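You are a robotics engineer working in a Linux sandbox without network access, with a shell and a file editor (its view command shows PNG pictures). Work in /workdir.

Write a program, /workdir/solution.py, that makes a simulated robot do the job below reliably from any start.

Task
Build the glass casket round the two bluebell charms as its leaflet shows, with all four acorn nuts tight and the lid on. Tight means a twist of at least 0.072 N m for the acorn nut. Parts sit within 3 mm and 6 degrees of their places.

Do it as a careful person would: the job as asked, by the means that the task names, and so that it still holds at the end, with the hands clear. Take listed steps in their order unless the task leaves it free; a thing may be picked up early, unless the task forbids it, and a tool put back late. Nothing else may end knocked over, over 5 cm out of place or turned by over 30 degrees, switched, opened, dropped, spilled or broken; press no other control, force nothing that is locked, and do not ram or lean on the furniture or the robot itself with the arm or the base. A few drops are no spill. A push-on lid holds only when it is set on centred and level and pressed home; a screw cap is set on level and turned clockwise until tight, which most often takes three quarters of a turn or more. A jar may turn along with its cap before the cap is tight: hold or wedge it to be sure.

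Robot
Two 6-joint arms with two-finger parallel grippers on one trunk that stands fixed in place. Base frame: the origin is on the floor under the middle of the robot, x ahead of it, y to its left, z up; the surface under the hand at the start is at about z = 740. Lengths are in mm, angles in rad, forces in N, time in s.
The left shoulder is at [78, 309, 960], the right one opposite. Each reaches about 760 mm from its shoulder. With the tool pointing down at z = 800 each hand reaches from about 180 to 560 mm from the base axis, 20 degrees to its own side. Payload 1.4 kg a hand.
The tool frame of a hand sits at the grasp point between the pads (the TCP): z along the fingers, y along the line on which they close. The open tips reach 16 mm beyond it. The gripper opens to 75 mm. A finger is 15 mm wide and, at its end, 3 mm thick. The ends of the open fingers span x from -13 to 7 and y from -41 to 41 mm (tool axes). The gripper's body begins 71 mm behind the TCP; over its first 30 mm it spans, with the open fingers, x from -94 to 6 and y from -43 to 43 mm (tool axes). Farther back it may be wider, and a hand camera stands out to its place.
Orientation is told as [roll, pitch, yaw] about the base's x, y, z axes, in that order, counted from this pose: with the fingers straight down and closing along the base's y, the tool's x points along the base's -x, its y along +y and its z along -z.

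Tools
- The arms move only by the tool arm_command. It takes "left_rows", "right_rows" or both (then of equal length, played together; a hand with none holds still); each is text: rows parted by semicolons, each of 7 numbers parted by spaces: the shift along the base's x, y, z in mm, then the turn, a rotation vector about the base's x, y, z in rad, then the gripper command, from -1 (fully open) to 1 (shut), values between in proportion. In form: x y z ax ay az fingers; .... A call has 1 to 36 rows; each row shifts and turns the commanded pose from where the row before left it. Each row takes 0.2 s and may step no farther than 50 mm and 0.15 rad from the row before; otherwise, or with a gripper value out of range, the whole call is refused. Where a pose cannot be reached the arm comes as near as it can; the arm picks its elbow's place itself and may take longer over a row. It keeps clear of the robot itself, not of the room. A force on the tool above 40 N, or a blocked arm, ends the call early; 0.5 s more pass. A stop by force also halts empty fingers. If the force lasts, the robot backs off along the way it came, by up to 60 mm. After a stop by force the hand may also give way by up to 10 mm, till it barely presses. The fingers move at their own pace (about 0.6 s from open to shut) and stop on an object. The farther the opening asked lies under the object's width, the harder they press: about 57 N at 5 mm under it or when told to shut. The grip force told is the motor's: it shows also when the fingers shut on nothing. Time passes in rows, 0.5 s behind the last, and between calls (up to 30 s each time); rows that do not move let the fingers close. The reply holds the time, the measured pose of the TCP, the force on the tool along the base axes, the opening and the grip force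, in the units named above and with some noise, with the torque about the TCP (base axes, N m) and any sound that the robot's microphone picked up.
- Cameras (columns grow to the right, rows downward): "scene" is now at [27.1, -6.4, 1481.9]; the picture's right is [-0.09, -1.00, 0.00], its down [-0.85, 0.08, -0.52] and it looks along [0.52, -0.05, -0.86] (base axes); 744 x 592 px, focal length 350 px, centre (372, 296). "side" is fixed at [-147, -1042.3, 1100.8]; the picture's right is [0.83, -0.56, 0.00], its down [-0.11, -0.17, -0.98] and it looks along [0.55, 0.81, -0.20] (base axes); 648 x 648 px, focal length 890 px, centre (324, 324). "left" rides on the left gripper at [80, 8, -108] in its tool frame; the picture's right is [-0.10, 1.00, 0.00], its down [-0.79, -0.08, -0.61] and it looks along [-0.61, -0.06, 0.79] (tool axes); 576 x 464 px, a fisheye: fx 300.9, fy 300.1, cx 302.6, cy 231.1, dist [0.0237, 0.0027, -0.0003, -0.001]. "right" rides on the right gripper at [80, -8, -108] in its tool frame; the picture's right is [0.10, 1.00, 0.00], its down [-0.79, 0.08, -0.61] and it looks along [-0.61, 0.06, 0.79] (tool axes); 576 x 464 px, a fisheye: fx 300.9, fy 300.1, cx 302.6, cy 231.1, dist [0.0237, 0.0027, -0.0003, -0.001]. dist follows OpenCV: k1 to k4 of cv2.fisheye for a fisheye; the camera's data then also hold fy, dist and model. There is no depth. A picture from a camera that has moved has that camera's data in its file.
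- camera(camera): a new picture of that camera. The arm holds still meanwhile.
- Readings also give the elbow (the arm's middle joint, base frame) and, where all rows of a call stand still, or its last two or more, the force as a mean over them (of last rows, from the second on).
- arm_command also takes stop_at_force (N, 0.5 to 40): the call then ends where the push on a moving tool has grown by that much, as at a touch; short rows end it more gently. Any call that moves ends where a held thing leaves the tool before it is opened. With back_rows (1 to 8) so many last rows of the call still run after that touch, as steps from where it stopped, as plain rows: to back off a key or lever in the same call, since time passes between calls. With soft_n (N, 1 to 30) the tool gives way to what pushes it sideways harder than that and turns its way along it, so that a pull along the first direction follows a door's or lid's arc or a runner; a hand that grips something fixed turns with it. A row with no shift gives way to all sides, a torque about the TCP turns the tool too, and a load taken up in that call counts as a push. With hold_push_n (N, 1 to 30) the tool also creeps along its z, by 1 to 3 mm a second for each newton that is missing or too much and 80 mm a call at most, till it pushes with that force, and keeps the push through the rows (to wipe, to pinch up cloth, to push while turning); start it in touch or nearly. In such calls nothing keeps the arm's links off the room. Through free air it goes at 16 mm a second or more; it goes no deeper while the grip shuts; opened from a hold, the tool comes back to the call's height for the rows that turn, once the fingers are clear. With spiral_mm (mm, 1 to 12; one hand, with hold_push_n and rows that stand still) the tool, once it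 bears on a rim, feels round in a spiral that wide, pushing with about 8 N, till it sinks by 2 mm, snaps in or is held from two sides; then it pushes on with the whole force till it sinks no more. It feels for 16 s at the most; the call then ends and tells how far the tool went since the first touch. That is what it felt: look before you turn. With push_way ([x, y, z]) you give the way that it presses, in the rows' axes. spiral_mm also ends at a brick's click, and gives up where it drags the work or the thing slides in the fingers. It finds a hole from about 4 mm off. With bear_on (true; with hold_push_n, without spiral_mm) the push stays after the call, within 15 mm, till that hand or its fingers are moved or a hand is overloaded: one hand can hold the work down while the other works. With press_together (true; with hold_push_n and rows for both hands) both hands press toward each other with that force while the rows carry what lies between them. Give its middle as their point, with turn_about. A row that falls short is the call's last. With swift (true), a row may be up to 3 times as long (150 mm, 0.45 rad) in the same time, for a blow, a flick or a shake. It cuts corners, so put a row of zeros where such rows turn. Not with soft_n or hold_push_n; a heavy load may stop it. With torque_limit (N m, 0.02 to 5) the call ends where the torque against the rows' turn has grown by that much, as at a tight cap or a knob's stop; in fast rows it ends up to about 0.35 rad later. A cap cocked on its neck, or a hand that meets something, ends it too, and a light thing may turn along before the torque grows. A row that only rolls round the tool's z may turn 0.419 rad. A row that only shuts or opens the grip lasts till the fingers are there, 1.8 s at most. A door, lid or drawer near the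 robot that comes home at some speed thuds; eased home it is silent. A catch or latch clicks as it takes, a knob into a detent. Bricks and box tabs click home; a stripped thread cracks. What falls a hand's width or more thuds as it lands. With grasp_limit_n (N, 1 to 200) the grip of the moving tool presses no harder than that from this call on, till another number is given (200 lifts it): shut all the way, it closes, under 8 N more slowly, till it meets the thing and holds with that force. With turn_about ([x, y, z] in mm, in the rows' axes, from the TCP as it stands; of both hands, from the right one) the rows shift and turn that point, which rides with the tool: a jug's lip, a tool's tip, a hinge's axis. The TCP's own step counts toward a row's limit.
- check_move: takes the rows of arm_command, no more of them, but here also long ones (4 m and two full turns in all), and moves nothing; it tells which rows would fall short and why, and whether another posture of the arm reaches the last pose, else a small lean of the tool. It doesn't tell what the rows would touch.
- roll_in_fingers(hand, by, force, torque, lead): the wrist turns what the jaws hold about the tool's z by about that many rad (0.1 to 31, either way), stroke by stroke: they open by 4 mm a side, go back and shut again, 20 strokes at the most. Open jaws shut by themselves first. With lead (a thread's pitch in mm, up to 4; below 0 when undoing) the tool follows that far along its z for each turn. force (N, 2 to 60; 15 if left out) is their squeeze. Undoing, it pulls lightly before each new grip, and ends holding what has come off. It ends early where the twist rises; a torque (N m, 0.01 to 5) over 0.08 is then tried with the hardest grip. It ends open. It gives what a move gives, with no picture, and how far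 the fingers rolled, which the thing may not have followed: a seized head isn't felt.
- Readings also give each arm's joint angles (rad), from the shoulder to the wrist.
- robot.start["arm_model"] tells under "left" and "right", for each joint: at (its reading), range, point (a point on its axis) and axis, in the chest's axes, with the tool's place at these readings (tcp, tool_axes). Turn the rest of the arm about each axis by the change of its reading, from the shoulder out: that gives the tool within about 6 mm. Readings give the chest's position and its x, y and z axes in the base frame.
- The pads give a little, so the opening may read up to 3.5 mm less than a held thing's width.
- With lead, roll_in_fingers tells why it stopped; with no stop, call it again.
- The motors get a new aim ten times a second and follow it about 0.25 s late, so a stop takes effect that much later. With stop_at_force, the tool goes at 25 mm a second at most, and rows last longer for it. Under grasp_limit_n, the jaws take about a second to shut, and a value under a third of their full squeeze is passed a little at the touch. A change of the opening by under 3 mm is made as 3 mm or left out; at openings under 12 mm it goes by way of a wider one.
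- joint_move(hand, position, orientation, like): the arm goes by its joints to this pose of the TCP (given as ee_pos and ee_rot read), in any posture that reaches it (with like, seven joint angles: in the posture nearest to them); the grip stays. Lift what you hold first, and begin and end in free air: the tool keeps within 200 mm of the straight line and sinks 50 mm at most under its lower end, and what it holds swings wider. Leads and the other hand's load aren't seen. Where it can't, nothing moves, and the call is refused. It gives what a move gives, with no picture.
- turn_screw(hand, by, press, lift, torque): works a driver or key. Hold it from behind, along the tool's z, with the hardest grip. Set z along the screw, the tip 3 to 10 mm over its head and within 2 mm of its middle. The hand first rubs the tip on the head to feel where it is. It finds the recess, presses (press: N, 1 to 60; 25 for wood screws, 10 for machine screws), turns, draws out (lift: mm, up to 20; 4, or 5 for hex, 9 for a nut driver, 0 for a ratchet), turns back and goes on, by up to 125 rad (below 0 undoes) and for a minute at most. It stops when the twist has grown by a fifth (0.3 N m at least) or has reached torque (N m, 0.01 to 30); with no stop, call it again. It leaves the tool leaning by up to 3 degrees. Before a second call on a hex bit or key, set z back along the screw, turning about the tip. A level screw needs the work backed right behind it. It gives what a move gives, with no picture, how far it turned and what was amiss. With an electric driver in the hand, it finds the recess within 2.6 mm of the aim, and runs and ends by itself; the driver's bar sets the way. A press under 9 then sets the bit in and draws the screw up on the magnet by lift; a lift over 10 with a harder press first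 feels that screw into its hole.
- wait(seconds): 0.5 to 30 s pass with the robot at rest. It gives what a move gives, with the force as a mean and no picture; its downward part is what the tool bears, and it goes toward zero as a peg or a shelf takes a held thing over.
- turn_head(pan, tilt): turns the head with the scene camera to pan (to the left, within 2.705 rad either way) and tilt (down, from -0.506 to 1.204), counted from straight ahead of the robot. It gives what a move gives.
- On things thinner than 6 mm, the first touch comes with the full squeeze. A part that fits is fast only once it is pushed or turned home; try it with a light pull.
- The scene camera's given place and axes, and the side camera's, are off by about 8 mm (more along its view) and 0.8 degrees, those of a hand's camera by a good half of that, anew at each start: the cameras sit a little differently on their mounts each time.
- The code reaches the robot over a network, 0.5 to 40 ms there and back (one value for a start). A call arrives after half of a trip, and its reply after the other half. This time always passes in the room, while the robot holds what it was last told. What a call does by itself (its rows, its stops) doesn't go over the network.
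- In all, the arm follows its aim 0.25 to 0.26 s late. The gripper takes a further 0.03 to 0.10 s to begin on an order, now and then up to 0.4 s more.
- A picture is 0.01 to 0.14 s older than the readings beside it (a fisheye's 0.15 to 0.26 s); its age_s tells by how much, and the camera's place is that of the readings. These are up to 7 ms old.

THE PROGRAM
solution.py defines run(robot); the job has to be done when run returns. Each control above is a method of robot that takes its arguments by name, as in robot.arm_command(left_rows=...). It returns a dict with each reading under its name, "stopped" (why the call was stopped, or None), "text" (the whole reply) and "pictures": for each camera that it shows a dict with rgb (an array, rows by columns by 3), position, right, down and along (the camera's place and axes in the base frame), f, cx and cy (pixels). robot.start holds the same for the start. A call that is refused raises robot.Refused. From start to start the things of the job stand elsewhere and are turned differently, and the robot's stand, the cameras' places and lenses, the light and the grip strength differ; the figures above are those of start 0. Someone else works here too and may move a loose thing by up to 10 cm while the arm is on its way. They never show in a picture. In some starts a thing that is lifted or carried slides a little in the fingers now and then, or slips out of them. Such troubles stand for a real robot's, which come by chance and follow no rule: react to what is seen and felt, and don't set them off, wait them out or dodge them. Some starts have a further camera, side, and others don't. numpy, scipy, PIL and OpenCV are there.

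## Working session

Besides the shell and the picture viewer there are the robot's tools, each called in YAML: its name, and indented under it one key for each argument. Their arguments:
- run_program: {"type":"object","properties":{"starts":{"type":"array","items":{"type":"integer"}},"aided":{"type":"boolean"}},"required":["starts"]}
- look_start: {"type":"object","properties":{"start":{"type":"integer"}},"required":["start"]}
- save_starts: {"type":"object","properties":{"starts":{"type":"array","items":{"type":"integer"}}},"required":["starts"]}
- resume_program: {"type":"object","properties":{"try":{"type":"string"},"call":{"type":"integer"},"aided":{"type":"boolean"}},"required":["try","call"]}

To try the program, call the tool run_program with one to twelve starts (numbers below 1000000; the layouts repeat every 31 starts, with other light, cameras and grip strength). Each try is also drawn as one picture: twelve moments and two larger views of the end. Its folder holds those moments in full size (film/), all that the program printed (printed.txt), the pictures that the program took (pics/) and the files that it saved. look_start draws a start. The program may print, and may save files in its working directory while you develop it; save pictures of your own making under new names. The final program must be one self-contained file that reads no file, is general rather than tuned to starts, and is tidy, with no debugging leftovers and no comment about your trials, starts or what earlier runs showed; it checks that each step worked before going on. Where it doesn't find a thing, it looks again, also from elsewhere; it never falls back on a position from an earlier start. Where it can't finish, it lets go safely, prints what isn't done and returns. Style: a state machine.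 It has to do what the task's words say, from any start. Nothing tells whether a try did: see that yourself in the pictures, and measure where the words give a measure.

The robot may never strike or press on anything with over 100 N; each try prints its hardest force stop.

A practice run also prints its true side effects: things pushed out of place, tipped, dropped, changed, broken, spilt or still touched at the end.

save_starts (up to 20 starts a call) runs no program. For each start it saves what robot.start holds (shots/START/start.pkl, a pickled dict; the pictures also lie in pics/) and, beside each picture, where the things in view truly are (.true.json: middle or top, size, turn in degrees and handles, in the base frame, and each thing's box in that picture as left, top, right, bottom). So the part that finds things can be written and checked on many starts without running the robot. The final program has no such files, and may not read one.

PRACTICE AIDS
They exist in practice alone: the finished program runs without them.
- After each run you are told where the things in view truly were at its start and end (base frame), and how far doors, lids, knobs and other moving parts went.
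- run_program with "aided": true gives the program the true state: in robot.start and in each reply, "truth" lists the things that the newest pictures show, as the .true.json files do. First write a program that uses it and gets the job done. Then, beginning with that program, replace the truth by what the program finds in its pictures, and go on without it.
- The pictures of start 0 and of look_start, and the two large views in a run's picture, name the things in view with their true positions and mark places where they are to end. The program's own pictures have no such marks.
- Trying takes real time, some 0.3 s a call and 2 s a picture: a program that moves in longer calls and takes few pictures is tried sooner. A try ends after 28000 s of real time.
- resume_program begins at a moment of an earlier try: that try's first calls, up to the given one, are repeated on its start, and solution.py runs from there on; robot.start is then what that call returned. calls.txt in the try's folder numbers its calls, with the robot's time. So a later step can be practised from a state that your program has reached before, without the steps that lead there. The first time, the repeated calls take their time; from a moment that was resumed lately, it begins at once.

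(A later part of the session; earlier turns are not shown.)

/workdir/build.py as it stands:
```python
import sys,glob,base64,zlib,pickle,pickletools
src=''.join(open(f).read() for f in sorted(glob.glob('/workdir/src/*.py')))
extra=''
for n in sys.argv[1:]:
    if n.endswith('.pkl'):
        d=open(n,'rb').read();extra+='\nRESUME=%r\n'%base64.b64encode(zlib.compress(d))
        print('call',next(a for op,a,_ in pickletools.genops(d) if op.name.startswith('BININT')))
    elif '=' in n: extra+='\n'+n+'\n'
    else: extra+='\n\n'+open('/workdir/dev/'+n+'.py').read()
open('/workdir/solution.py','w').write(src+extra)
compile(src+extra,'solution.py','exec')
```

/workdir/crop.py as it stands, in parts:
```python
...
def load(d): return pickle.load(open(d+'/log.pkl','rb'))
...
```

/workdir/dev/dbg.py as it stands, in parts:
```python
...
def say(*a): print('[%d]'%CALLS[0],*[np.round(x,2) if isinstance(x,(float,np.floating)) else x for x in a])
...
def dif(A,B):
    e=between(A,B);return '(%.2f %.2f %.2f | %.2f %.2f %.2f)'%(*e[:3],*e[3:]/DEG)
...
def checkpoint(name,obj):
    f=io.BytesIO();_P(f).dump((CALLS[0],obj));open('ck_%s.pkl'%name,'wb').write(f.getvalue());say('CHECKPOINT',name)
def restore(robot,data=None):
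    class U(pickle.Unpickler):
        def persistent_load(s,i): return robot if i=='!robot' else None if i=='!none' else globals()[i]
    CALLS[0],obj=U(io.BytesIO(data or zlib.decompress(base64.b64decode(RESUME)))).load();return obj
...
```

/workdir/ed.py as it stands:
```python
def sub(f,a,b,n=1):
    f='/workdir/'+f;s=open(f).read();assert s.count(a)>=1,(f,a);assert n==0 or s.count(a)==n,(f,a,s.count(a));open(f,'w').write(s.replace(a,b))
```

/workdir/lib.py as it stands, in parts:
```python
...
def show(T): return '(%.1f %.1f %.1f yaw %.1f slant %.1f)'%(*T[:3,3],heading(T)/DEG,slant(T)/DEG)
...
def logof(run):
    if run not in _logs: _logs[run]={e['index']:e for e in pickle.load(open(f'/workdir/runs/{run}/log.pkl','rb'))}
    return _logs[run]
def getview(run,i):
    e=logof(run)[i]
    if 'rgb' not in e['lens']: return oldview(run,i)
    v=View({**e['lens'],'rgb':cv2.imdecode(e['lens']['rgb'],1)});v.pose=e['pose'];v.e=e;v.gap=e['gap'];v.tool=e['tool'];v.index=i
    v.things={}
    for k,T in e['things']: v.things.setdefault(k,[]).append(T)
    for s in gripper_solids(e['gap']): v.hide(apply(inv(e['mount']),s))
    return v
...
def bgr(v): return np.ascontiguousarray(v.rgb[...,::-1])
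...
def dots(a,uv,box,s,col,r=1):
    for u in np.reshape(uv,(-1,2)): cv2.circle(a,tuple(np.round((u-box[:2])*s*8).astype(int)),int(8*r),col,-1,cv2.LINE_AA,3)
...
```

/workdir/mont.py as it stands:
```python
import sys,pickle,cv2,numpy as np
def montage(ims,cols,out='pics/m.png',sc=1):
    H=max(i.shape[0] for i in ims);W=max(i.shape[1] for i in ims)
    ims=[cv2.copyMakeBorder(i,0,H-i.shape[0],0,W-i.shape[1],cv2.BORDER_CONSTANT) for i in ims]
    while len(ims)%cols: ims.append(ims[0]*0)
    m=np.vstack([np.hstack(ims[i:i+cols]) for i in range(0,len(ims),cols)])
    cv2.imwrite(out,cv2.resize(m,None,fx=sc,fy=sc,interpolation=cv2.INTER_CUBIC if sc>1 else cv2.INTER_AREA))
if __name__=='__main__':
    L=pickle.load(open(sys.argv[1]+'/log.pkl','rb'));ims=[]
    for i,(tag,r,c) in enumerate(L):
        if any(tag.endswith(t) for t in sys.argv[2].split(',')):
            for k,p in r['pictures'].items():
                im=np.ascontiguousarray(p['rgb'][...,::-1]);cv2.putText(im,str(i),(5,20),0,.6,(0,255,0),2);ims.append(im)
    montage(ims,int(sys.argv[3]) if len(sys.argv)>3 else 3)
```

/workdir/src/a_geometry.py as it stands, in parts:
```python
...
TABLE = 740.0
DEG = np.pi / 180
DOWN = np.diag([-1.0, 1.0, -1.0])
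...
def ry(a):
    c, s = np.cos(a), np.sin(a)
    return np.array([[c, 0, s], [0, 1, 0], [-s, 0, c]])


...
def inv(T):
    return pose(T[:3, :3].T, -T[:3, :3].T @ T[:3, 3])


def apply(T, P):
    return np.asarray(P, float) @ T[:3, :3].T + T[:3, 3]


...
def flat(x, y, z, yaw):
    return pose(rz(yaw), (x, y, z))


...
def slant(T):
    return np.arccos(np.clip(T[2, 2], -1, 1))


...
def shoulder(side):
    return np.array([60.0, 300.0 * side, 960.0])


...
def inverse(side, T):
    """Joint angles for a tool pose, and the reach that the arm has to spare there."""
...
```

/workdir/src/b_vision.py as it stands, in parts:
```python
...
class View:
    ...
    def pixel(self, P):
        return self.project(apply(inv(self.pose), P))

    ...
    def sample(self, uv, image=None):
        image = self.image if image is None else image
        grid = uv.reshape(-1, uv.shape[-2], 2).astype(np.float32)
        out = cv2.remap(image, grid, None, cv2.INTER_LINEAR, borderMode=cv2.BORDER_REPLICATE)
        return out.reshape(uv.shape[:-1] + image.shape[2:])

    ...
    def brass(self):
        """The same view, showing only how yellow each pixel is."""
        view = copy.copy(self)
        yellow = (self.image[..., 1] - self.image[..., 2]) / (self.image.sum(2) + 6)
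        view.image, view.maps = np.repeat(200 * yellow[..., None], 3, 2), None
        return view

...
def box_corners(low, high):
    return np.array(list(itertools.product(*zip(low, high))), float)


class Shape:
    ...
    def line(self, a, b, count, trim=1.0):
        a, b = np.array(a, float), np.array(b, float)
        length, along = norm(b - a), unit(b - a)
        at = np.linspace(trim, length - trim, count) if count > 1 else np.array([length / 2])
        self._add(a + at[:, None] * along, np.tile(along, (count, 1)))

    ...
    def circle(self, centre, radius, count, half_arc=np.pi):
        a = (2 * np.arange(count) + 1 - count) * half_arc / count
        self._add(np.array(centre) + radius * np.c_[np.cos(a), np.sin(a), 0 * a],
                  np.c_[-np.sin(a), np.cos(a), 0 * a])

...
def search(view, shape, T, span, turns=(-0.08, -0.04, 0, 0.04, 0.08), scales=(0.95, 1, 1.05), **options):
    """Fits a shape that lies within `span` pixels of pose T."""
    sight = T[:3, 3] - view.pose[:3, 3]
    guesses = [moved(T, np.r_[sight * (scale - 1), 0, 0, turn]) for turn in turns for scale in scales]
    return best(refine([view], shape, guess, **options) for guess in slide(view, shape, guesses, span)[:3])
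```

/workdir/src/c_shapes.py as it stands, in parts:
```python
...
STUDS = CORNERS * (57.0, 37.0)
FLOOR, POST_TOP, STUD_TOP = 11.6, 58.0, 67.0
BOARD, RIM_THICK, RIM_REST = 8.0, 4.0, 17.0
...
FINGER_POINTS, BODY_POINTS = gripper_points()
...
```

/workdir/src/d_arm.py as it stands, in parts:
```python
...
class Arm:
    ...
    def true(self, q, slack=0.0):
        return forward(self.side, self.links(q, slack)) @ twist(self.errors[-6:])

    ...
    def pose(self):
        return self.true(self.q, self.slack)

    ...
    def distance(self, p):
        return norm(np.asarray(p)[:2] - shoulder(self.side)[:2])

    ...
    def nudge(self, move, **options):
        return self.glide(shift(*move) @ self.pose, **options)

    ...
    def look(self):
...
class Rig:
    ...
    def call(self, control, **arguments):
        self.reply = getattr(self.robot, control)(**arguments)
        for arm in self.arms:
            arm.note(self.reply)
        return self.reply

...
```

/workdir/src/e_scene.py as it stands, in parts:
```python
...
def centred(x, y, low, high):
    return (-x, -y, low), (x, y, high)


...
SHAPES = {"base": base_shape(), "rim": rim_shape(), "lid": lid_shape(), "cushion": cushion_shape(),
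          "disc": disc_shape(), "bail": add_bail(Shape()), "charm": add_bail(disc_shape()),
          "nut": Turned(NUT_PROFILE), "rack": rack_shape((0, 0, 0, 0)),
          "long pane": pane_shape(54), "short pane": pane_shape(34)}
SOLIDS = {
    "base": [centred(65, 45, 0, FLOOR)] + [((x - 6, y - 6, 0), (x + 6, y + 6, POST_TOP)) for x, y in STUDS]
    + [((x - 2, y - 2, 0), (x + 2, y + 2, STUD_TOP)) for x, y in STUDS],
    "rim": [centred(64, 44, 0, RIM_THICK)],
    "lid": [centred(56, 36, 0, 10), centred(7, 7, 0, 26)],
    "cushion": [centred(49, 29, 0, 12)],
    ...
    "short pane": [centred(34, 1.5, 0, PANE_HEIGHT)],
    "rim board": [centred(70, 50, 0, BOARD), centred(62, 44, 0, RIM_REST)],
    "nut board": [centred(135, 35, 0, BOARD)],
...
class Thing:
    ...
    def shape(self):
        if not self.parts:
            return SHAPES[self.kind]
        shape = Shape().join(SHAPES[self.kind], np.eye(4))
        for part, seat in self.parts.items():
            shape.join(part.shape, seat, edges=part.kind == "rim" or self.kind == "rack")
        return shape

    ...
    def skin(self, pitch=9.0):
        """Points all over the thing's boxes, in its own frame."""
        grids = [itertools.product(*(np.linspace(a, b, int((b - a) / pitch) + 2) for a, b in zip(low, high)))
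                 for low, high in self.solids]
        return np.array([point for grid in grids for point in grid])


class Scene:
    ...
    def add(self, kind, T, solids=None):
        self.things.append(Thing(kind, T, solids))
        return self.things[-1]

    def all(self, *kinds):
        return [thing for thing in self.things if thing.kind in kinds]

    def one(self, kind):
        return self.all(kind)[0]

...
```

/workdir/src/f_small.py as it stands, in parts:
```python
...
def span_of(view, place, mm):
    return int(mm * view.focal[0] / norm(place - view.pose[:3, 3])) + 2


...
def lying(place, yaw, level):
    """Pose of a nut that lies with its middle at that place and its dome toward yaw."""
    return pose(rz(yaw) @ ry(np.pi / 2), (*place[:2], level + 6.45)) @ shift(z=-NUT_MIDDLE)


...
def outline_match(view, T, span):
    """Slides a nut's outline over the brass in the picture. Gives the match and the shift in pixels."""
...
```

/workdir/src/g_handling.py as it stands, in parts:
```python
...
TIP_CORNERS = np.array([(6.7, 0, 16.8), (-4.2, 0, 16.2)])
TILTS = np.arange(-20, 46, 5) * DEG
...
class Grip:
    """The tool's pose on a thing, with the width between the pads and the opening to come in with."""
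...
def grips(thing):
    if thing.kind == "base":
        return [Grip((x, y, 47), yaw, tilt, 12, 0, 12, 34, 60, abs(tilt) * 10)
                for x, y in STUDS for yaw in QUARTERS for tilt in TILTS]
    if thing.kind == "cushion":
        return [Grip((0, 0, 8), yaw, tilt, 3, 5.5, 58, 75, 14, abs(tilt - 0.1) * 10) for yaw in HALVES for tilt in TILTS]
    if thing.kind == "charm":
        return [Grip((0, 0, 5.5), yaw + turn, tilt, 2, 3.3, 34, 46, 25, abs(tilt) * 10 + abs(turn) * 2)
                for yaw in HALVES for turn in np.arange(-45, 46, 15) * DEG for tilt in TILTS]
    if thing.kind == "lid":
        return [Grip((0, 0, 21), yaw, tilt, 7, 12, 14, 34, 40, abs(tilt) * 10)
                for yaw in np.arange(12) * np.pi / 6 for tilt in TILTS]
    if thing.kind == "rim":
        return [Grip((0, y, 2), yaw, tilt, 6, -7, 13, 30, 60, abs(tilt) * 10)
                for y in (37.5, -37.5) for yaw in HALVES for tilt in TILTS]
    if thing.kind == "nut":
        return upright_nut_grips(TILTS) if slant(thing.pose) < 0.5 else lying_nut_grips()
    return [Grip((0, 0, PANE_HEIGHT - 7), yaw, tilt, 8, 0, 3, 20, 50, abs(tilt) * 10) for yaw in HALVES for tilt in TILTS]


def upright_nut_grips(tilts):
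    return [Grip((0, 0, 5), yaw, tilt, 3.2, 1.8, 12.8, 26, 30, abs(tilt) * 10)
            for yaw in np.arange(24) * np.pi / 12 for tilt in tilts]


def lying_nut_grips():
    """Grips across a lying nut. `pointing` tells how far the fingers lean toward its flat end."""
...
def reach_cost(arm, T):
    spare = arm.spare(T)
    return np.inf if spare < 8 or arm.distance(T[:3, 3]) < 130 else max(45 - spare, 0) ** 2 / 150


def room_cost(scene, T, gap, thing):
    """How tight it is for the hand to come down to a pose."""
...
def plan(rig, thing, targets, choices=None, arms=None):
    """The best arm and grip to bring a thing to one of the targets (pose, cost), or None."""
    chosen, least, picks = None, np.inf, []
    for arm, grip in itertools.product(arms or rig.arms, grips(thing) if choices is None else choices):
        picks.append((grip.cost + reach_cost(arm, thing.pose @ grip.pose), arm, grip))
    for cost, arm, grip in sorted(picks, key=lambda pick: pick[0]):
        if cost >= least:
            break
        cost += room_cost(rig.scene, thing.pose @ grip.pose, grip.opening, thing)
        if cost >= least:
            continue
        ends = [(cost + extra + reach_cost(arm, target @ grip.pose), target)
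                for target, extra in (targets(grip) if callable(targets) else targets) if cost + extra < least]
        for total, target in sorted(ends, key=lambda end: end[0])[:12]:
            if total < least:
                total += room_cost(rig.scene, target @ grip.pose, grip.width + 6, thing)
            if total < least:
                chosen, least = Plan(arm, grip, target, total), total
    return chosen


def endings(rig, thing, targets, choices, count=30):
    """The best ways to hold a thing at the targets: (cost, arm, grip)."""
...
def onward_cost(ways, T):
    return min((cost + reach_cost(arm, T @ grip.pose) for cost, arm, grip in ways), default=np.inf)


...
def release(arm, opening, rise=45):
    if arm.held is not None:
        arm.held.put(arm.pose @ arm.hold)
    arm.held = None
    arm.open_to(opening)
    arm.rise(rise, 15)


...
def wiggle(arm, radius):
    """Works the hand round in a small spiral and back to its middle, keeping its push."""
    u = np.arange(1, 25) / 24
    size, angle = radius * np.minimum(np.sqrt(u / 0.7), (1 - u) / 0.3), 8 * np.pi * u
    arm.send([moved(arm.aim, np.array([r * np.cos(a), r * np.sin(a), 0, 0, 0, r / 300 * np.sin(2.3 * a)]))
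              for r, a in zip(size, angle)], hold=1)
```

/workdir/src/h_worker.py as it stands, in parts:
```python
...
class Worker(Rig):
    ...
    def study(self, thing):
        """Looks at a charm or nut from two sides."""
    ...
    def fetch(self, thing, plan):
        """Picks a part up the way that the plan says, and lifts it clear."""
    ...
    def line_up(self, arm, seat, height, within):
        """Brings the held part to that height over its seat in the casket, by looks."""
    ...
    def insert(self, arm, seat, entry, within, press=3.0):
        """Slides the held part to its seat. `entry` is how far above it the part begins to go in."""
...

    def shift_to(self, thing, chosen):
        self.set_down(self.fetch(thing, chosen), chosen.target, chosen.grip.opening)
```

View /workdir/pics/m.png

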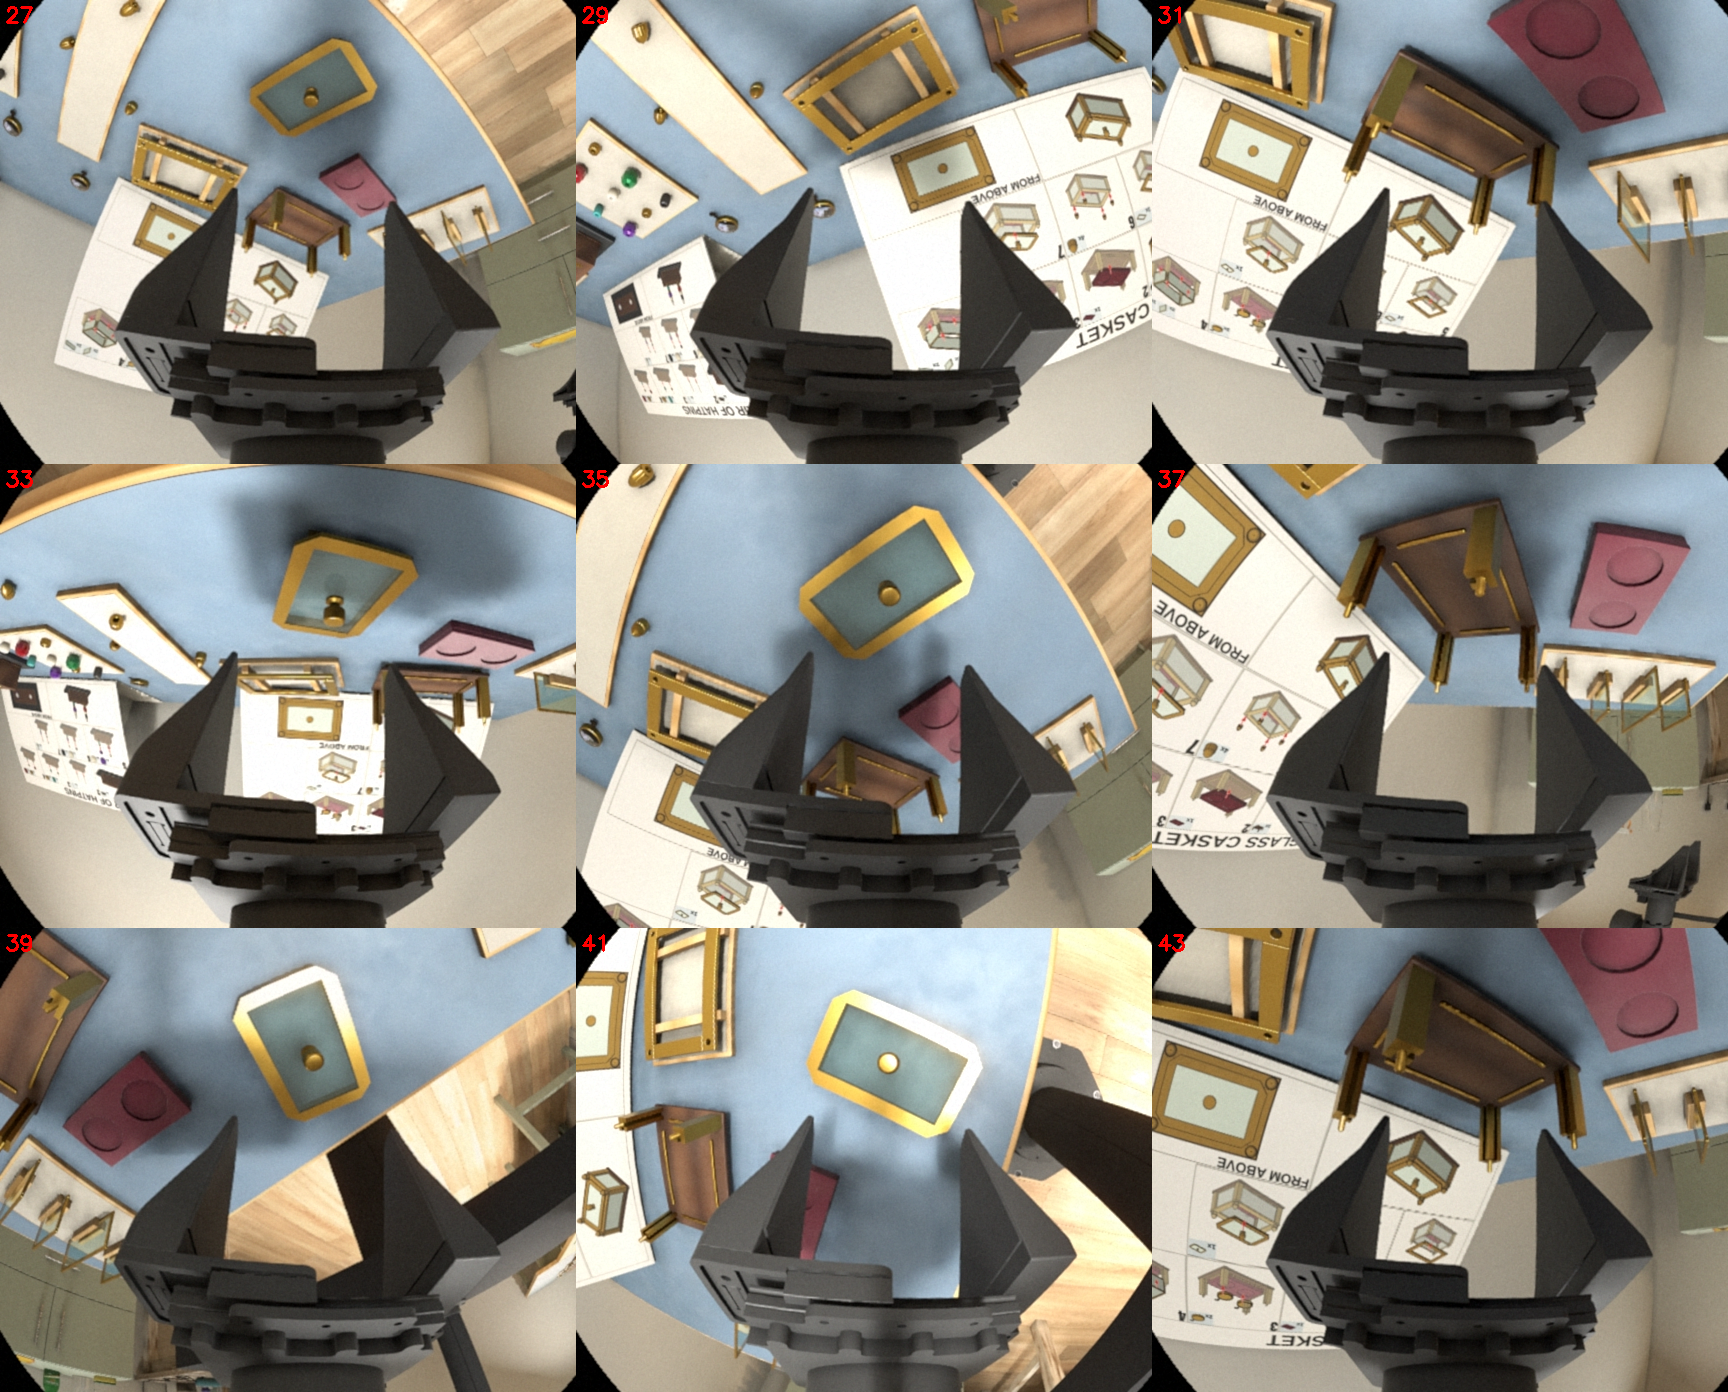

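```bash
cd /workdir; python3 - <<'E'
from lib import *
r='012_start3'
ims=[]
for i in (41,29):
    v=getview(r,i)
    T=[T for k,T in logof('019_start3')[65]['things'] if k=='rim'][0]
    f=search(v,SHAPES['rim'],T,40);T=f.pose;print(f.score,show(T))
    for z in (0,-9):
        s=4;g=np.dstack(np.meshgrid(np.arange(-90,90,1/s),np.arange(-70,70,1/s)));P=apply(T,np.c_[g.reshape(-1,2),np.full(g.shape[0]*g.shape[1],z)])
        a=v.sample(v.pixel(P).reshape(g.shape),v.rgb)[...,::-1].copy()
        for x in range(-80,90,10):
            cv2.line(a,((x+90)*s,0),((x+90)*s,12),(0,0,255),1);cv2.putText(a,str(x),((x+90)*s-10,25),0,.35,(0,0,255))
            cv2.line(a,(0,(x+70)*s),(12,(x+70)*s),(0,0,255),1);cv2.putText(a,str(x),(14,(x+70)*s+4),0,.35,(0,0,255))
        ims.append(a)
montage(ims,2)
E
python3 - <<'E'
import json,glob
seen={}
for f in glob.glob('/workdir/shots/*/pics/*.true.json'):
    for t in json.load(open(f))['things']: seen.setdefault(t['name'],set()).add((tuple(t['size']),tuple(t['foot_top_z']) if t['tilt']==0 else None))
for k,v in seen.items(): print(k,sorted(v,key=str)[:3])
E
```

```text
0.5488987540002918 (586.4 -100.6 758.1 yaw -79.4 slant 0.1)
0.5298072656214282 (581.9 -111.4 751.1 yaw -81.3 slant 2.0)
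casket base [((130.0, 90.0, 67.0), (740.0, 807.0))]
velvet cushion [((98.0, 58.0, 12.0), (740.0, 752.0))]
bluebell charm [((34.0, 52.0, 12.0), (740.0, 752.0)), ((34.0, 52.0, 12.0), (748.0, 760.0)), ((34.0, 52.0, 12.0), None)]
long pane [((108.0, 3.0, 46.0), (748.0, 793.0))]
short pane [((68.0, 3.0, 46.0), (748.0, 793.0))]
casket rim [((128.0, 88.0, 4.0), (757.0, 761.0))]
casket lid [((112.0, 72.0, 26.0), (740.0, 766.0))]
acorn nut [((13.0, 13.0, 18.0), (740.0, 758.0)), ((13.0, 13.0, 18.0), None)]
acorn board [((70.0, 270.0, 8.0), (740.0, 748.0))]
fluted bead [((15.0, 15.0, 9.0), (748.0, 757.0))]
pane board [((130.0, 190.0, 20.0), (740.0, 760.0))]
rim board [((140.0, 100.0, 17.0), (740.0, 757.0))]
glass pearl [((16.0, 16.0, 14.0), (748.0, 762.0))]
faceted bead [((22.0, 22.0, 20.0), (748.0, 768.0))]
```

View /workdir/pics/m.png

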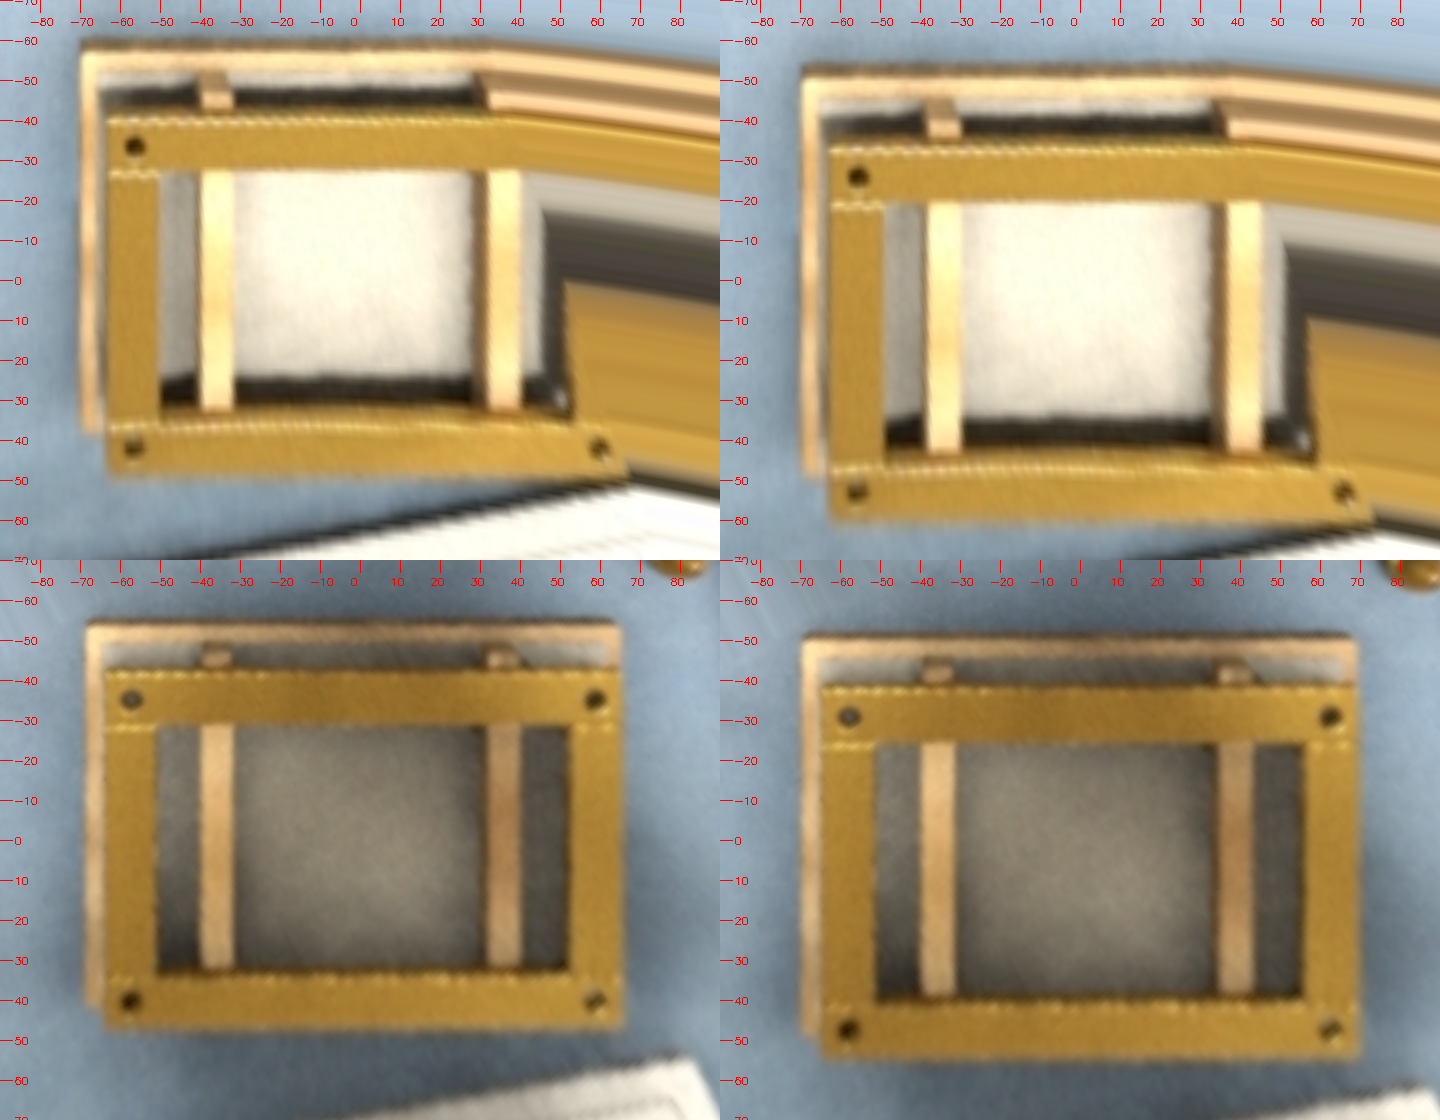

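```bash
cd /workdir; python3 - <<'E'
from ed import sub
sub('src/e_scene.py','[centred(70, 50, 0, BOARD), centred(62, 44, 0, RIM_REST)]','[centred(70, 50, 0, BOARD)] + [((x - 4, -46, 0), (x + 4, 46, RIM_REST)) for x in (-36, 36)]')
sub('src/g_handling.py','''        return [Grip((0, y, 2), yaw, tilt, 6, -7, 13, 30, 60, abs(tilt) * 10)
                for y in (37.5, -37.5) for yaw in HALVES for tilt in TILTS]
''','''        bars = [(x, y, 0) for x in (-15, 0, 15) for y in (37.5, -37.5)]
        bars += [(x, y, np.pi / 2) for x in (57.5, -57.5) for y in (-15, 0, 15)]
        return [Grip((x, y, 2), along + yaw, tilt, 5, -4, 13, 24, 60, abs(tilt) * 8 + np.hypot(x, y) / 15 - 2.5)
                for x, y, along in bars for yaw in HALVES for tilt in TILTS]
''')
sub('src/h_worker.py','''    def shift_to(''','''    def uprighting(self, nut, ways):
        """A plan that stands a lying nut on its flat end, at a place from which one of the ways leads on."""
        spots = [(spot, cost + onward_cost(ways, flat(*spot, TABLE, 0))) for spot, cost in self.spots(nut, 25)]
        spots = sorted(spots, key=lambda entry: entry[1])[:8]

        def targets(grip):
            for lean in np.arange(0, 21, 5) * DEG:
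                T = pose(ry(lean * np.sign(grip.pose[0, 2])), (0, 0, 6.2 * np.sin(lean)))
                if slant(T @ grip.pose @ pose(DOWN)) < 47 * DEG:
                    for (spot, cost), yaw in itertools.product(spots, np.arange(18) * np.pi / 9):
                        yield flat(*spot, TABLE, yaw) @ T, cost + lean * 20

        return plan(self, nut, targets, [grip for grip in lying_nut_grips() if abs(grip.skew) < 0.01 and grip.pointing > 0.4])

    def shift_to(''')
E
cat > dev/x11.py <<'E'
def P(p): say('plan',p.arm.name,'tilt',p.grip.tilt/DEG,'cost',p.cost,show(p.target));return p
@guarded
def run(robot):
    w=restore(robot);sc=w.scene;B=w.base;R=sc.one('rack')
    sc.one('rim board').solids=np.array(SOLIDS['rim board'],float)
    rim=sc.one('rim')
    p=P(plan(w,rim,[(B.pose@flat(0,0,POST_TOP,d),0) for d in HALVES]));seat=inv(B.pose)@p.target
    a=w.fetch(rim,p);w.insert(a,seat,STUD_TOP-POST_TOP,.6);release(a,24);B.parts[rim]=seat
    a.look();checkpoint('rim',w)
    nut=sc.all('nut')[1];stud=STUDS[0]
    T=[(B.pose@flat(*stud,POST_TOP+RIM_THICK,0),0)];ways=endings(w,nut,T,upright_nut_grips([0]));say([(round(c,1),a.name[0]) for c,a,g in ways])
    for _ in range(4):
        w.study(nut);say('nut',show(nut.pose),nut.pose[:3,2]);t0=time.time()
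        if slant(nut.pose)<.5: break
        p=P(w.uprighting(nut,ways));say(time.time()-t0,'pointing',p.grip.pointing/DEG)
        w.shift_to(nut,p)
    checkpoint('stood',(w,nut))
E
python3 build.py dbg x11 runs/022_start3/ck_panes.pkl QUIET=True
```

```text
call 281
```

resume_program:
  try: "022_start3"
  call: 281
  aided: true

```text
start 3: the program ran to its end; ended at 466 s after 64 calls; force stops 0; side effects: none; picture: runs/023_start3/film.png
truly, at the start (base frame, mm): casket base middle [569.0, 60.0, 773.0], turned 93.0 degrees; velvet cushion middle [460.0, 72.0, 746.0], turned 80.0 degrees; bluebell charm middle [715.0, -251.0, 746.0], turned 82.0 degrees; bluebell charm middle [660.0, -382.0, 746.0], turned 86.0 degrees; long pane middle [509.0, 225.0, 771.0], turned -100.0 degrees; short pane middle [462.0, 233.0, 771.0], turned -100.0 degrees; long pane middle [414.0, 241.0, 771.0], turned -100.0 degrees; short pane middle [367.0, 249.0, 771.0], turned -100.0 degrees; casket rim middle [586.0, -115.0, 759.0], turned -81.0 degrees; casket lid middle [398.0, -65.0, 753.0], turned 165.0 degrees; acorn nut middle [422.0, -248.0, 754.0], turned 59.0 degrees; acorn nut middle [353.0, -335.0, 747.0], turned 147.0 degrees; acorn nut middle [492.0, -306.0, 746.0], turned -142.0 degrees; acorn nut middle [530.0, -209.0, 749.0], turned 82.0 degrees; acorn board middle [514.0, -260.0, 744.0], turned -92.0 degrees; fluted bead middle [460.0, -395.0, 752.0], turned 0.0 degrees
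truly, at the end (base frame, mm): casket base middle [365.0, 72.0, 773.0], turned 92.0 degrees; velvet cushion middle [365.0, 72.0, 758.0], turned -87.0 degrees; bluebell charm middle [715.0, -251.0, 746.0], turned 82.0 degrees; bluebell charm middle [660.0, -382.0, 746.0], turned 86.0 degrees; long pane middle [402.0, 73.0, 775.0], turned -87.0 degrees; short pane middle [368.0, 15.0, 775.0], turned 2.0 degrees; long pane middle [329.0, 71.0, 775.0], turned -88.0 degrees; short pane middle [363.0, 129.0, 775.0], turned 2.0 degrees; casket rim middle [365.0, 73.0, 800.0], turned -88.0 degrees; casket lid middle [398.0, -65.0, 753.0], turned 165.0 degrees; acorn nut middle [422.0, -248.0, 754.0], turned 59.0 degrees; acorn nut middle [353.0, -335.0, 747.0], turned 147.0 degrees; acorn nut middle [492.0, -306.0, 746.0], turned -142.0 degrees; acorn nut middle [530.0, -209.0, 749.0], turned 82.0 degrees; fluted bead middle [460.0, -395.0, 752.0], turned 0.0 degrees; faceted bead middle [460.0, -445.0, 758.0], turned 0.0 degrees
[281] plan right tilt 20.0 cost 9.47 (359.7 81.3 798.9 yaw -85.6 slant 0.0)
[292]    hold rim 0.57 149 (0.20 -0.19 -0.29 | -0.13 -0.16 0.10)
[292]    miss [  1.22   0.54 -14.14] [-0.15 -0.48 -0.34]
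[303]    hold rim 0.56 149 (0.08 0.17 -0.08 | 0.07 0.04 -0.06)
[303]    miss [0.88 1.28 2.05] [ 0.27 -0.17  0.15]
[313]    hold rim 0.53 149 (-0.07 -0.09 0.14 | 0.02 0.01 -0.01)
[313]    miss [-0.23 -0.79 -0.62] [-0.33  0.09 -0.22]
[320]    hold rim 0.53 150 (0.00 -0.04 0.05 | 0.03 -0.01 0.02)
[320]    miss [-0.9  -0.58  0.99] [-0.09  0.02 -0.02]
[332]    entry -1.41 (-0.24 -0.08 -1.41 | 0.47 -0.48 -0.01)
[338]    end -0.09 (-0.39 0.06 -0.09 | 0.48 -0.48 -0.03)
[341] CHECKPOINT rim
[341] [(np.float64(6.1), 'l'), (np.float64(6.2), 'l'), (np.float64(6.3), 'l'), (np.float64(6.3), 'l'), (np.float64(6.4), 'l'), (np.float64(6.3), 'l'), (np.float64(6.3), 'l'), (np.float64(6.3), 'l'), (np.float64(6.3), 'l'), (np.float64(6.0), 'l'), (np.float64(5.9), 'l'), (np.float64(6.0), 'l'), (np.float64(6.1), 'l'), (np.float64(6.2), 'l'), (np.float64(6.2), 'l'), (np.float64(6.3), 'l'), (np.float64(6.8), 'r'), (np.float64(7.1), 'r'), (np.float64(9.0), 'r'), (np.float64(10.0), 'r'), (np.float64(12.7), 'r'), (np.float64(14.3), 'r')]
[345] nut (367.0 -333.7 746.5 yaw 148.2 slant 90.0) [-0.85  0.53 -0.  ]
Traceback (most recent call last):
  File "solution.py", line 1682, in run
    try: f(Spy(robot))
         ~^^^^^^^^^^^^
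  File "solution.py", line 1716, in run
    p=P(w.uprighting(nut,ways));say(time.time()-t0,'pointing',p.grip.pointing/DEG)
  File "solution.py", line 1702, in P
    def P(p): say('plan',p.arm.name,'tilt',p.grip.tilt/DEG,'cost',p.cost,show(p.target));return p
                         ^^^^^
AttributeError: 'NoneType' object has no attribute 'arm'
Traceback (most recent call last):
  File "solution.py", line 1682, in run
    try: f(Spy(robot))
         ~^^^^^^^^^^^^
  File "solution.py", line 1716, in run
    p=P(w.uprighting(nut,ways));say(time.time()-t0,'pointing',p.grip.pointing/DEG)
  File "solution.py", line 1702, in P
    def P(p): say('plan',p.arm.name,'tilt',p.grip.tilt/DEG,'cost',p.cost,show(p.target));return p
                         ^^^^^
AttributeError: 'NoneType' object has no attribute 'arm'

[345] real time 116.96
```

```bash
cd /workdir
cat >> lib.py <<'E'
def load(path):
    G=globals()
    class U(pickle.Unpickler):
        def persistent_load(s,i): return None if i in('!robot','!none') else G[i]
    return U(open('/workdir/runs/'+path,'rb')).load()[1]
def plot(sc,extra=(),s=1.0,pts=()):
    a=np.full((int(800*s),int(1300*s),3),255,np.uint8)
    px=lambda P:np.round(np.c_[(550-P[:,1])*s,(900-P[:,0])*s]).astype(np.int32)
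    if sc.outline is not None: cv2.polylines(a,[px(np.array(sc.outline))],True,(255,120,0),1)
    for side in(1,-1):
        for r in(460,525,680): cv2.circle(a,tuple(px(shoulder(side)[None])[0].tolist()),int(r*s),(220,220,220),1)
    for t in list(sc.things)+list(extra):
        for lo,hi in t.solids: cv2.polylines(a,[cv2.convexHull(px(apply(t.pose,box_corners(lo,hi))))],True,(0,0,255) if t in extra else (0,0,0) if t.kind in SOLIDS else (0,150,0),1)
    for p in pts: cv2.circle(a,tuple(px(np.array(p)[None])[0].tolist()),3,(255,0,255),-1)
    return a
E
python3 - <<'E'
from lib import *
w=load('023_start3/ck_rim.pkl');sc=w.scene;B=w.base
nut=sc.all('nut')[1];nut.pose=lying((361,-330),148*DEG,740)
T=[(B.pose@flat(*STUDS[0],POST_TOP+RIM_THICK,0),0)];ways=endings(w,nut,T,upright_nut_grips([0]))
sp=w.spots(nut,25);print([(s,round(c,1),round(onward_cost(ways,flat(*s,740,0)),1)) for s,c in sp])
for g in lying_nut_grips():
    if abs(g.skew)<.01 and g.pointing>.4: print(g.tilt/DEG,g.pose[:3,3],g.pose[:3,2],reach_cost(w.right,nut.pose@g.pose),inverse(-1,nut.pose@g.pose)[0]/DEG,room_cost(sc,nut.pose@g.pose,g.opening,nut),apply(g.pose,TIP_CORNERS)[:,2])
cv2.imwrite('pics/m.png',plot(sc,pts=[s for s,c in sp]))
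E
```

```text
[(array([ 352., -132.]), np.float64(0.8), np.float64(7.1)), (array([ 352., -168.]), np.float64(1.0), np.float64(7.1)), (array([ 388., -144.]), np.float64(1.0), np.float64(7.1)), (array([ 388., -180.]), np.float64(1.2), np.float64(7.1)), (array([ 352., -204.]), np.float64(1.2), np.float64(7.1)), (array([ 352., -240.]), np.float64(1.4), np.float64(7.1)), (array([ 424., -180.]), np.float64(1.5), np.float64(7.1)), (array([ 352., -276.]), np.float64(1.6), np.float64(7.1)), (array([ 388., -276.]), np.float64(1.8), np.float64(7.1)), (array([ 352., -312.]), np.float64(1.9), np.float64(7.1)), (array([ 388., -312.]), np.float64(2.0), np.float64(7.1)), (array([ 424., -300.]), np.float64(2.0), np.float64(7.1)), (array([ 352., -348.]), np.float64(2.1), np.float64(7.1)), (array([ 388., -348.]), np.float64(2.2), np.float64(7.1)), (array([ 424., -336.]), np.float64(2.2), np.float64(7.1)), (array([ 352., -384.]), np.float64(2.3), np.float64(7.1)), (array([ 424., -144.]), np.float64(2.3), np.float64(7.1)), (array([ 388., -384.]), np.float64(2.4), np.float64(7.1)), (array([ 424., -372.]), np.float64(2.4), np.float64(7.1)), (array([ 352., -420.]), np.float64(2.5), np.float64(7.1)), (array([ 412., -408.]), np.float64(2.6), np.float64(7.1)), (array([ 388., -432.]), np.float64(2.7), np.float64(7.1)), (array([ 352., -456.]), np.float64(2.7), np.float64(7.1)), (array([ 388., -468.]), np.float64(2.9), np.float64(7.1))]
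-35.0 [-10.03   0.    15.72] [ 0.82  0.   -0.57] inf [  13.66   31.05  162.99  -40.12  114.22 -140.03] 0.0 [0.6  9.87]
-29.999999999999996 [-10.48   0.    14.8 ] [ 0.87  0.   -0.5 ] inf [  11.33   25.91  160.71  -29.4   110.07 -140.75] 0.0 [ 0.6  10.34]
-25.0 [-10.81   0.    13.77] [ 0.91  0.   -0.42] inf [   9.     22.29  157.79  -19.47  106.1  -141.77] 0.0 [ 0.6  10.73]
25.0 [-12.41  -0.    11.25] [ 0.91  0.   -0.42] 0.0 [ -2.45  19.41 141.64  -3.13 102.03  27.19] 0.0 [10.23  0.6 ]
29.999999999999996 [-12.25  -0.    12.34] [ 0.87  0.   -0.5 ] 0.0 [ -0.73  18.08 146.34 -10.69 105.04  27.74] 0.0 [9.74 0.6 ]
35.0 [-11.95  -0.    13.33] [ 0.82  0.   -0.57] 0.0 [  1.12  17.61 150.79 -18.79 108.27  28.12] 0.0 [9.18 0.6 ]
40.0 [-11.53  -0.    14.23] [ 0.77  0.   -0.64] 0.0 [  3.1   18.21 154.95 -27.63 111.69  28.3 ] 0.0 [8.56 0.6 ]
45.0 [-10.97  -0.    15.02] [ 0.71  0.   -0.71] 0.0 [  5.19  20.17 158.74 -37.45 115.31  28.22] 0.0 [7.88 0.6 ]
```

View /workdir/pics/m.png

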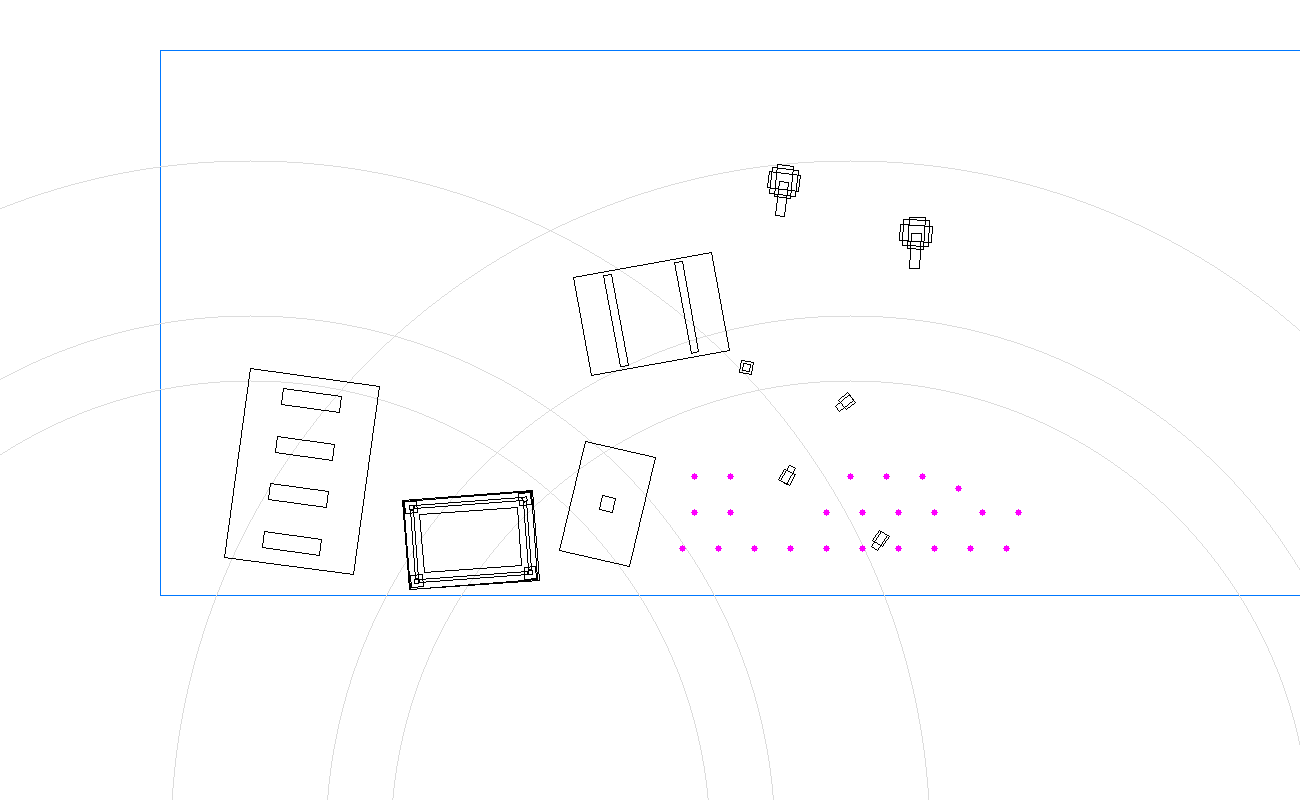

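```bash
cd /workdir; python3 - <<'E'
from ed import sub
sub('src/g_handling.py','''        for total, target in sorted(ends, key=lambda end: end[0])[:12]:
            if total < least:
                total += room_cost(rig.scene, target @ grip.pose, grip.width + 6, thing)
            if total < least:
''','''        for total, target in sorted(ends, key=lambda end: end[0])[:60]:
            if total >= least:
                break
            total += room_cost(rig.scene, target @ grip.pose, grip.width + 6, thing)
            if total < least:
''')
sub('src/h_worker.py','''                if slant(T @ grip.pose @ pose(DOWN)) < 47 * DEG:
''','''                if apply(T @ grip.pose, BODY_POINTS)[:, 2].min() > 6:
''')
E
cat > dev/x11.py <<'E'
def P(p): say('plan',p.arm.name,'tilt',p.grip.tilt/DEG,'cost',p.cost,show(p.target));return p
@guarded
def run(robot):
    w=restore(robot);sc=w.scene;B=w.base;R=sc.one('rack')
    sc.add('nut board',sc.one('rim').pose*0+flat(525,-252,740,-1*DEG))
    nut=sc.all('nut')[1];stud=STUDS[0]
    T=[(B.pose@flat(*stud,POST_TOP+RIM_THICK,0),0)];ways=endings(w,nut,T,upright_nut_grips([0]))
    for _ in range(4):
        w.study(nut);say('nut',show(nut.pose),nut.pose[:3,2]);t0=time.time()
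        if slant(nut.pose)<.5: break
        p=P(w.uprighting(nut,ways));say(time.time()-t0,'pointing',p.grip.pointing/DEG)
        w.shift_to(nut,p)
    checkpoint('stood',(w,nut))
    stud=min(STUDS,key=lambda s:w.right.distance(apply(B.pose,(*s,0))))
    T=[(B.pose@flat(*stud,POST_TOP+RIM_THICK,y),0) for y in np.arange(24)*np.pi/12]
    p=P(plan(w,nut,T,upright_nut_grips([0])));seat=inv(B.pose)@p.target
    a=w.fetch(nut,p);goal=w.line_up(a,seat,8,.5);say('q',a.q/DEG)
    checkpoint('over',(w,nut,a,goal))
    for i in range(7):
        a.nudge((0,0,-2),hold=1);say(dif(goal,a.pose),a.reading[2,3]-a.aim[2,3],a.force)
    a.look()
    checkpoint('on',(w,nut,a,goal))
    r=w.call('roll_in_fingers',hand=a.name,by=6.0,force=15,torque=.075,lead=.7);print(r['text']);say(dif(goal,a.pose));a.look()
E
python3 build.py dbg x11 runs/023_start3/ck_rim.pkl QUIET=True
```

```text
call 341
```

resume_program:
  try: "023_start3"
  call: 341
  aided: true

```text
start 3: the program ran to its end; ended at 471 s after 6 calls; force stops 0; side effects: none; picture: runs/024_start3/film.png
truly, at the start (base frame, mm): casket base middle [569.0, 60.0, 773.0], turned 93.0 degrees; velvet cushion middle [460.0, 72.0, 746.0], turned 80.0 degrees; bluebell charm middle [715.0, -251.0, 746.0], turned 82.0 degrees; bluebell charm middle [660.0, -382.0, 746.0], turned 86.0 degrees; long pane middle [509.0, 225.0, 771.0], turned -100.0 degrees; short pane middle [462.0, 233.0, 771.0], turned -100.0 degrees; long pane middle [414.0, 241.0, 771.0], turned -100.0 degrees; short pane middle [367.0, 249.0, 771.0], turned -100.0 degrees; casket rim middle [586.0, -115.0, 759.0], turned -81.0 degrees; casket lid middle [398.0, -65.0, 753.0], turned 165.0 degrees; acorn nut middle [422.0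, -248.0, 754.0], turned 59.0 degrees; acorn nut middle [353.0, -335.0, 747.0], turned 147.0 degrees; acorn nut middle [492.0, -306.0, 746.0], turned -142.0 degrees; acorn nut middle [530.0, -209.0, 749.0], turned 82.0 degrees; acorn board middle [514.0, -260.0, 744.0], turned -92.0 degrees; fluted bead middle [460.0, -395.0, 752.0], turned 0.0 degrees
truly, at the end (base frame, mm): casket base middle [365.0, 72.0, 773.0], turned 92.0 degrees; velvet cushion middle [365.0, 72.0, 758.0], turned -87.0 degrees; bluebell charm middle [715.0, -251.0, 746.0], turned 82.0 degrees; bluebell charm middle [660.0, -382.0, 746.0], turned 86.0 degrees; long pane middle [402.0, 73.0, 775.0], turned -87.0 degrees; short pane middle [368.0, 15.0, 775.0], turned 2.0 degrees; long pane middle [329.0, 71.0, 775.0], turned -88.0 degrees; short pane middle [363.0, 129.0, 775.0], turned 2.0 degrees; casket rim middle [365.0, 73.0, 800.0], turned -88.0 degrees; casket lid middle [398.0, -65.0, 753.0], turned 165.0 degrees; acorn nut middle [422.0, -248.0, 754.0], turned 59.0 degrees; acorn nut middle [353.0, -335.0, 747.0], turned 147.0 degrees; acorn nut middle [492.0, -306.0, 746.0], turned -142.0 degrees; acorn nut middle [530.0, -209.0, 749.0], turned 82.0 degrees; fluted bead middle [460.0, -395.0, 752.0], turned 0.0 degrees; faceted bead middle [460.0, -445.0, 758.0], turned 0.0 degrees
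[345] nut (366.5 -333.3 746.4 yaw 147.9 slant 90.0) [-0.85  0.53 -0.  ]
[345] plan right tilt 45.0 cost 12.75 (352.0 -132.0 740.5 yaw 80.0 slant 5.0)
[345] 0.13 pointing 45.0
Traceback (most recent call last):
  File "solution.py", line 1683, in run
    try: f(Spy(robot))
         ~^^^^^^^^^^^^
  File "solution.py", line 1714, in run
    w.shift_to(nut,p)
    ~~~~~~~~~~^^^^^^^
  File "solution.py", line 1623, in shift_to
    self.set_down(self.fetch(thing, chosen), chosen.target, chosen.grip.opening)
                  ~~~~~~~~~~^^^^^^^^^^^^^^^
  File "solution.py", line 1502, in fetch
    if self.confirm(arm.look(), thing) < 8:
       ~~~~~~~~~~~~^^^^^^^^^^^^^^^^^^^
  File "solution.py", line 1493, in confirm
    raise Lost(thing)
<run_path>.Lost: the nut is not where it was
Traceback (most recent call last):
  File "solution.py", line 1683, in run
    try: f(Spy(robot))
         ~^^^^^^^^^^^^
  File "solution.py", line 1714, in run
    w.shift_to(nut,p)
    ~~~~~~~~~~^^^^^^^
  File "solution.py", line 1623, in shift_to
    self.set_down(self.fetch(thing, chosen), chosen.target, chosen.grip.opening)
                  ~~~~~~~~~~^^^^^^^^^^^^^^^
  File "solution.py", line 1502, in fetch
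    if self.confirm(arm.look(), thing) < 8:
       ~~~~~~~~~~~~^^^^^^^^^^^^^^^^^^^
  File "solution.py", line 1493, in confirm
    raise Lost(thing)
<run_path>.Lost: the nut is not where it was

[347] real time 13.1
```

```bash
cd /workdir; python3 - <<'E'
from lib import *
r='024_start3';ims=[]
for i in logof(r):
    v=getview(r,i);T=v.things['nut'][1];a=bgr(v)
    dots(a,v.pixel(apply(T,SHAPES['nut'].skin[::5])),np.zeros(4),1,(0,0,255),.5);ims.append(a);print(outline_match(v.brass(),T,span_of(v,T[:3,3],6)),show(v.tool))
montage(ims,3)
E
```

```text
(np.float32(0.31431028), array([-5,  4])) (356.8 -326.4 801.1 yaw -95.5 slant 179.7)
(np.float32(0.42533493), array([ 0, -1])) (360.8 -329.8 800.1 yaw 50.2 slant 179.7)
(np.float32(0.27840295), array([0, 0])) (353.5 -325.1 787.5 yaw -31.5 slant 134.9)
```

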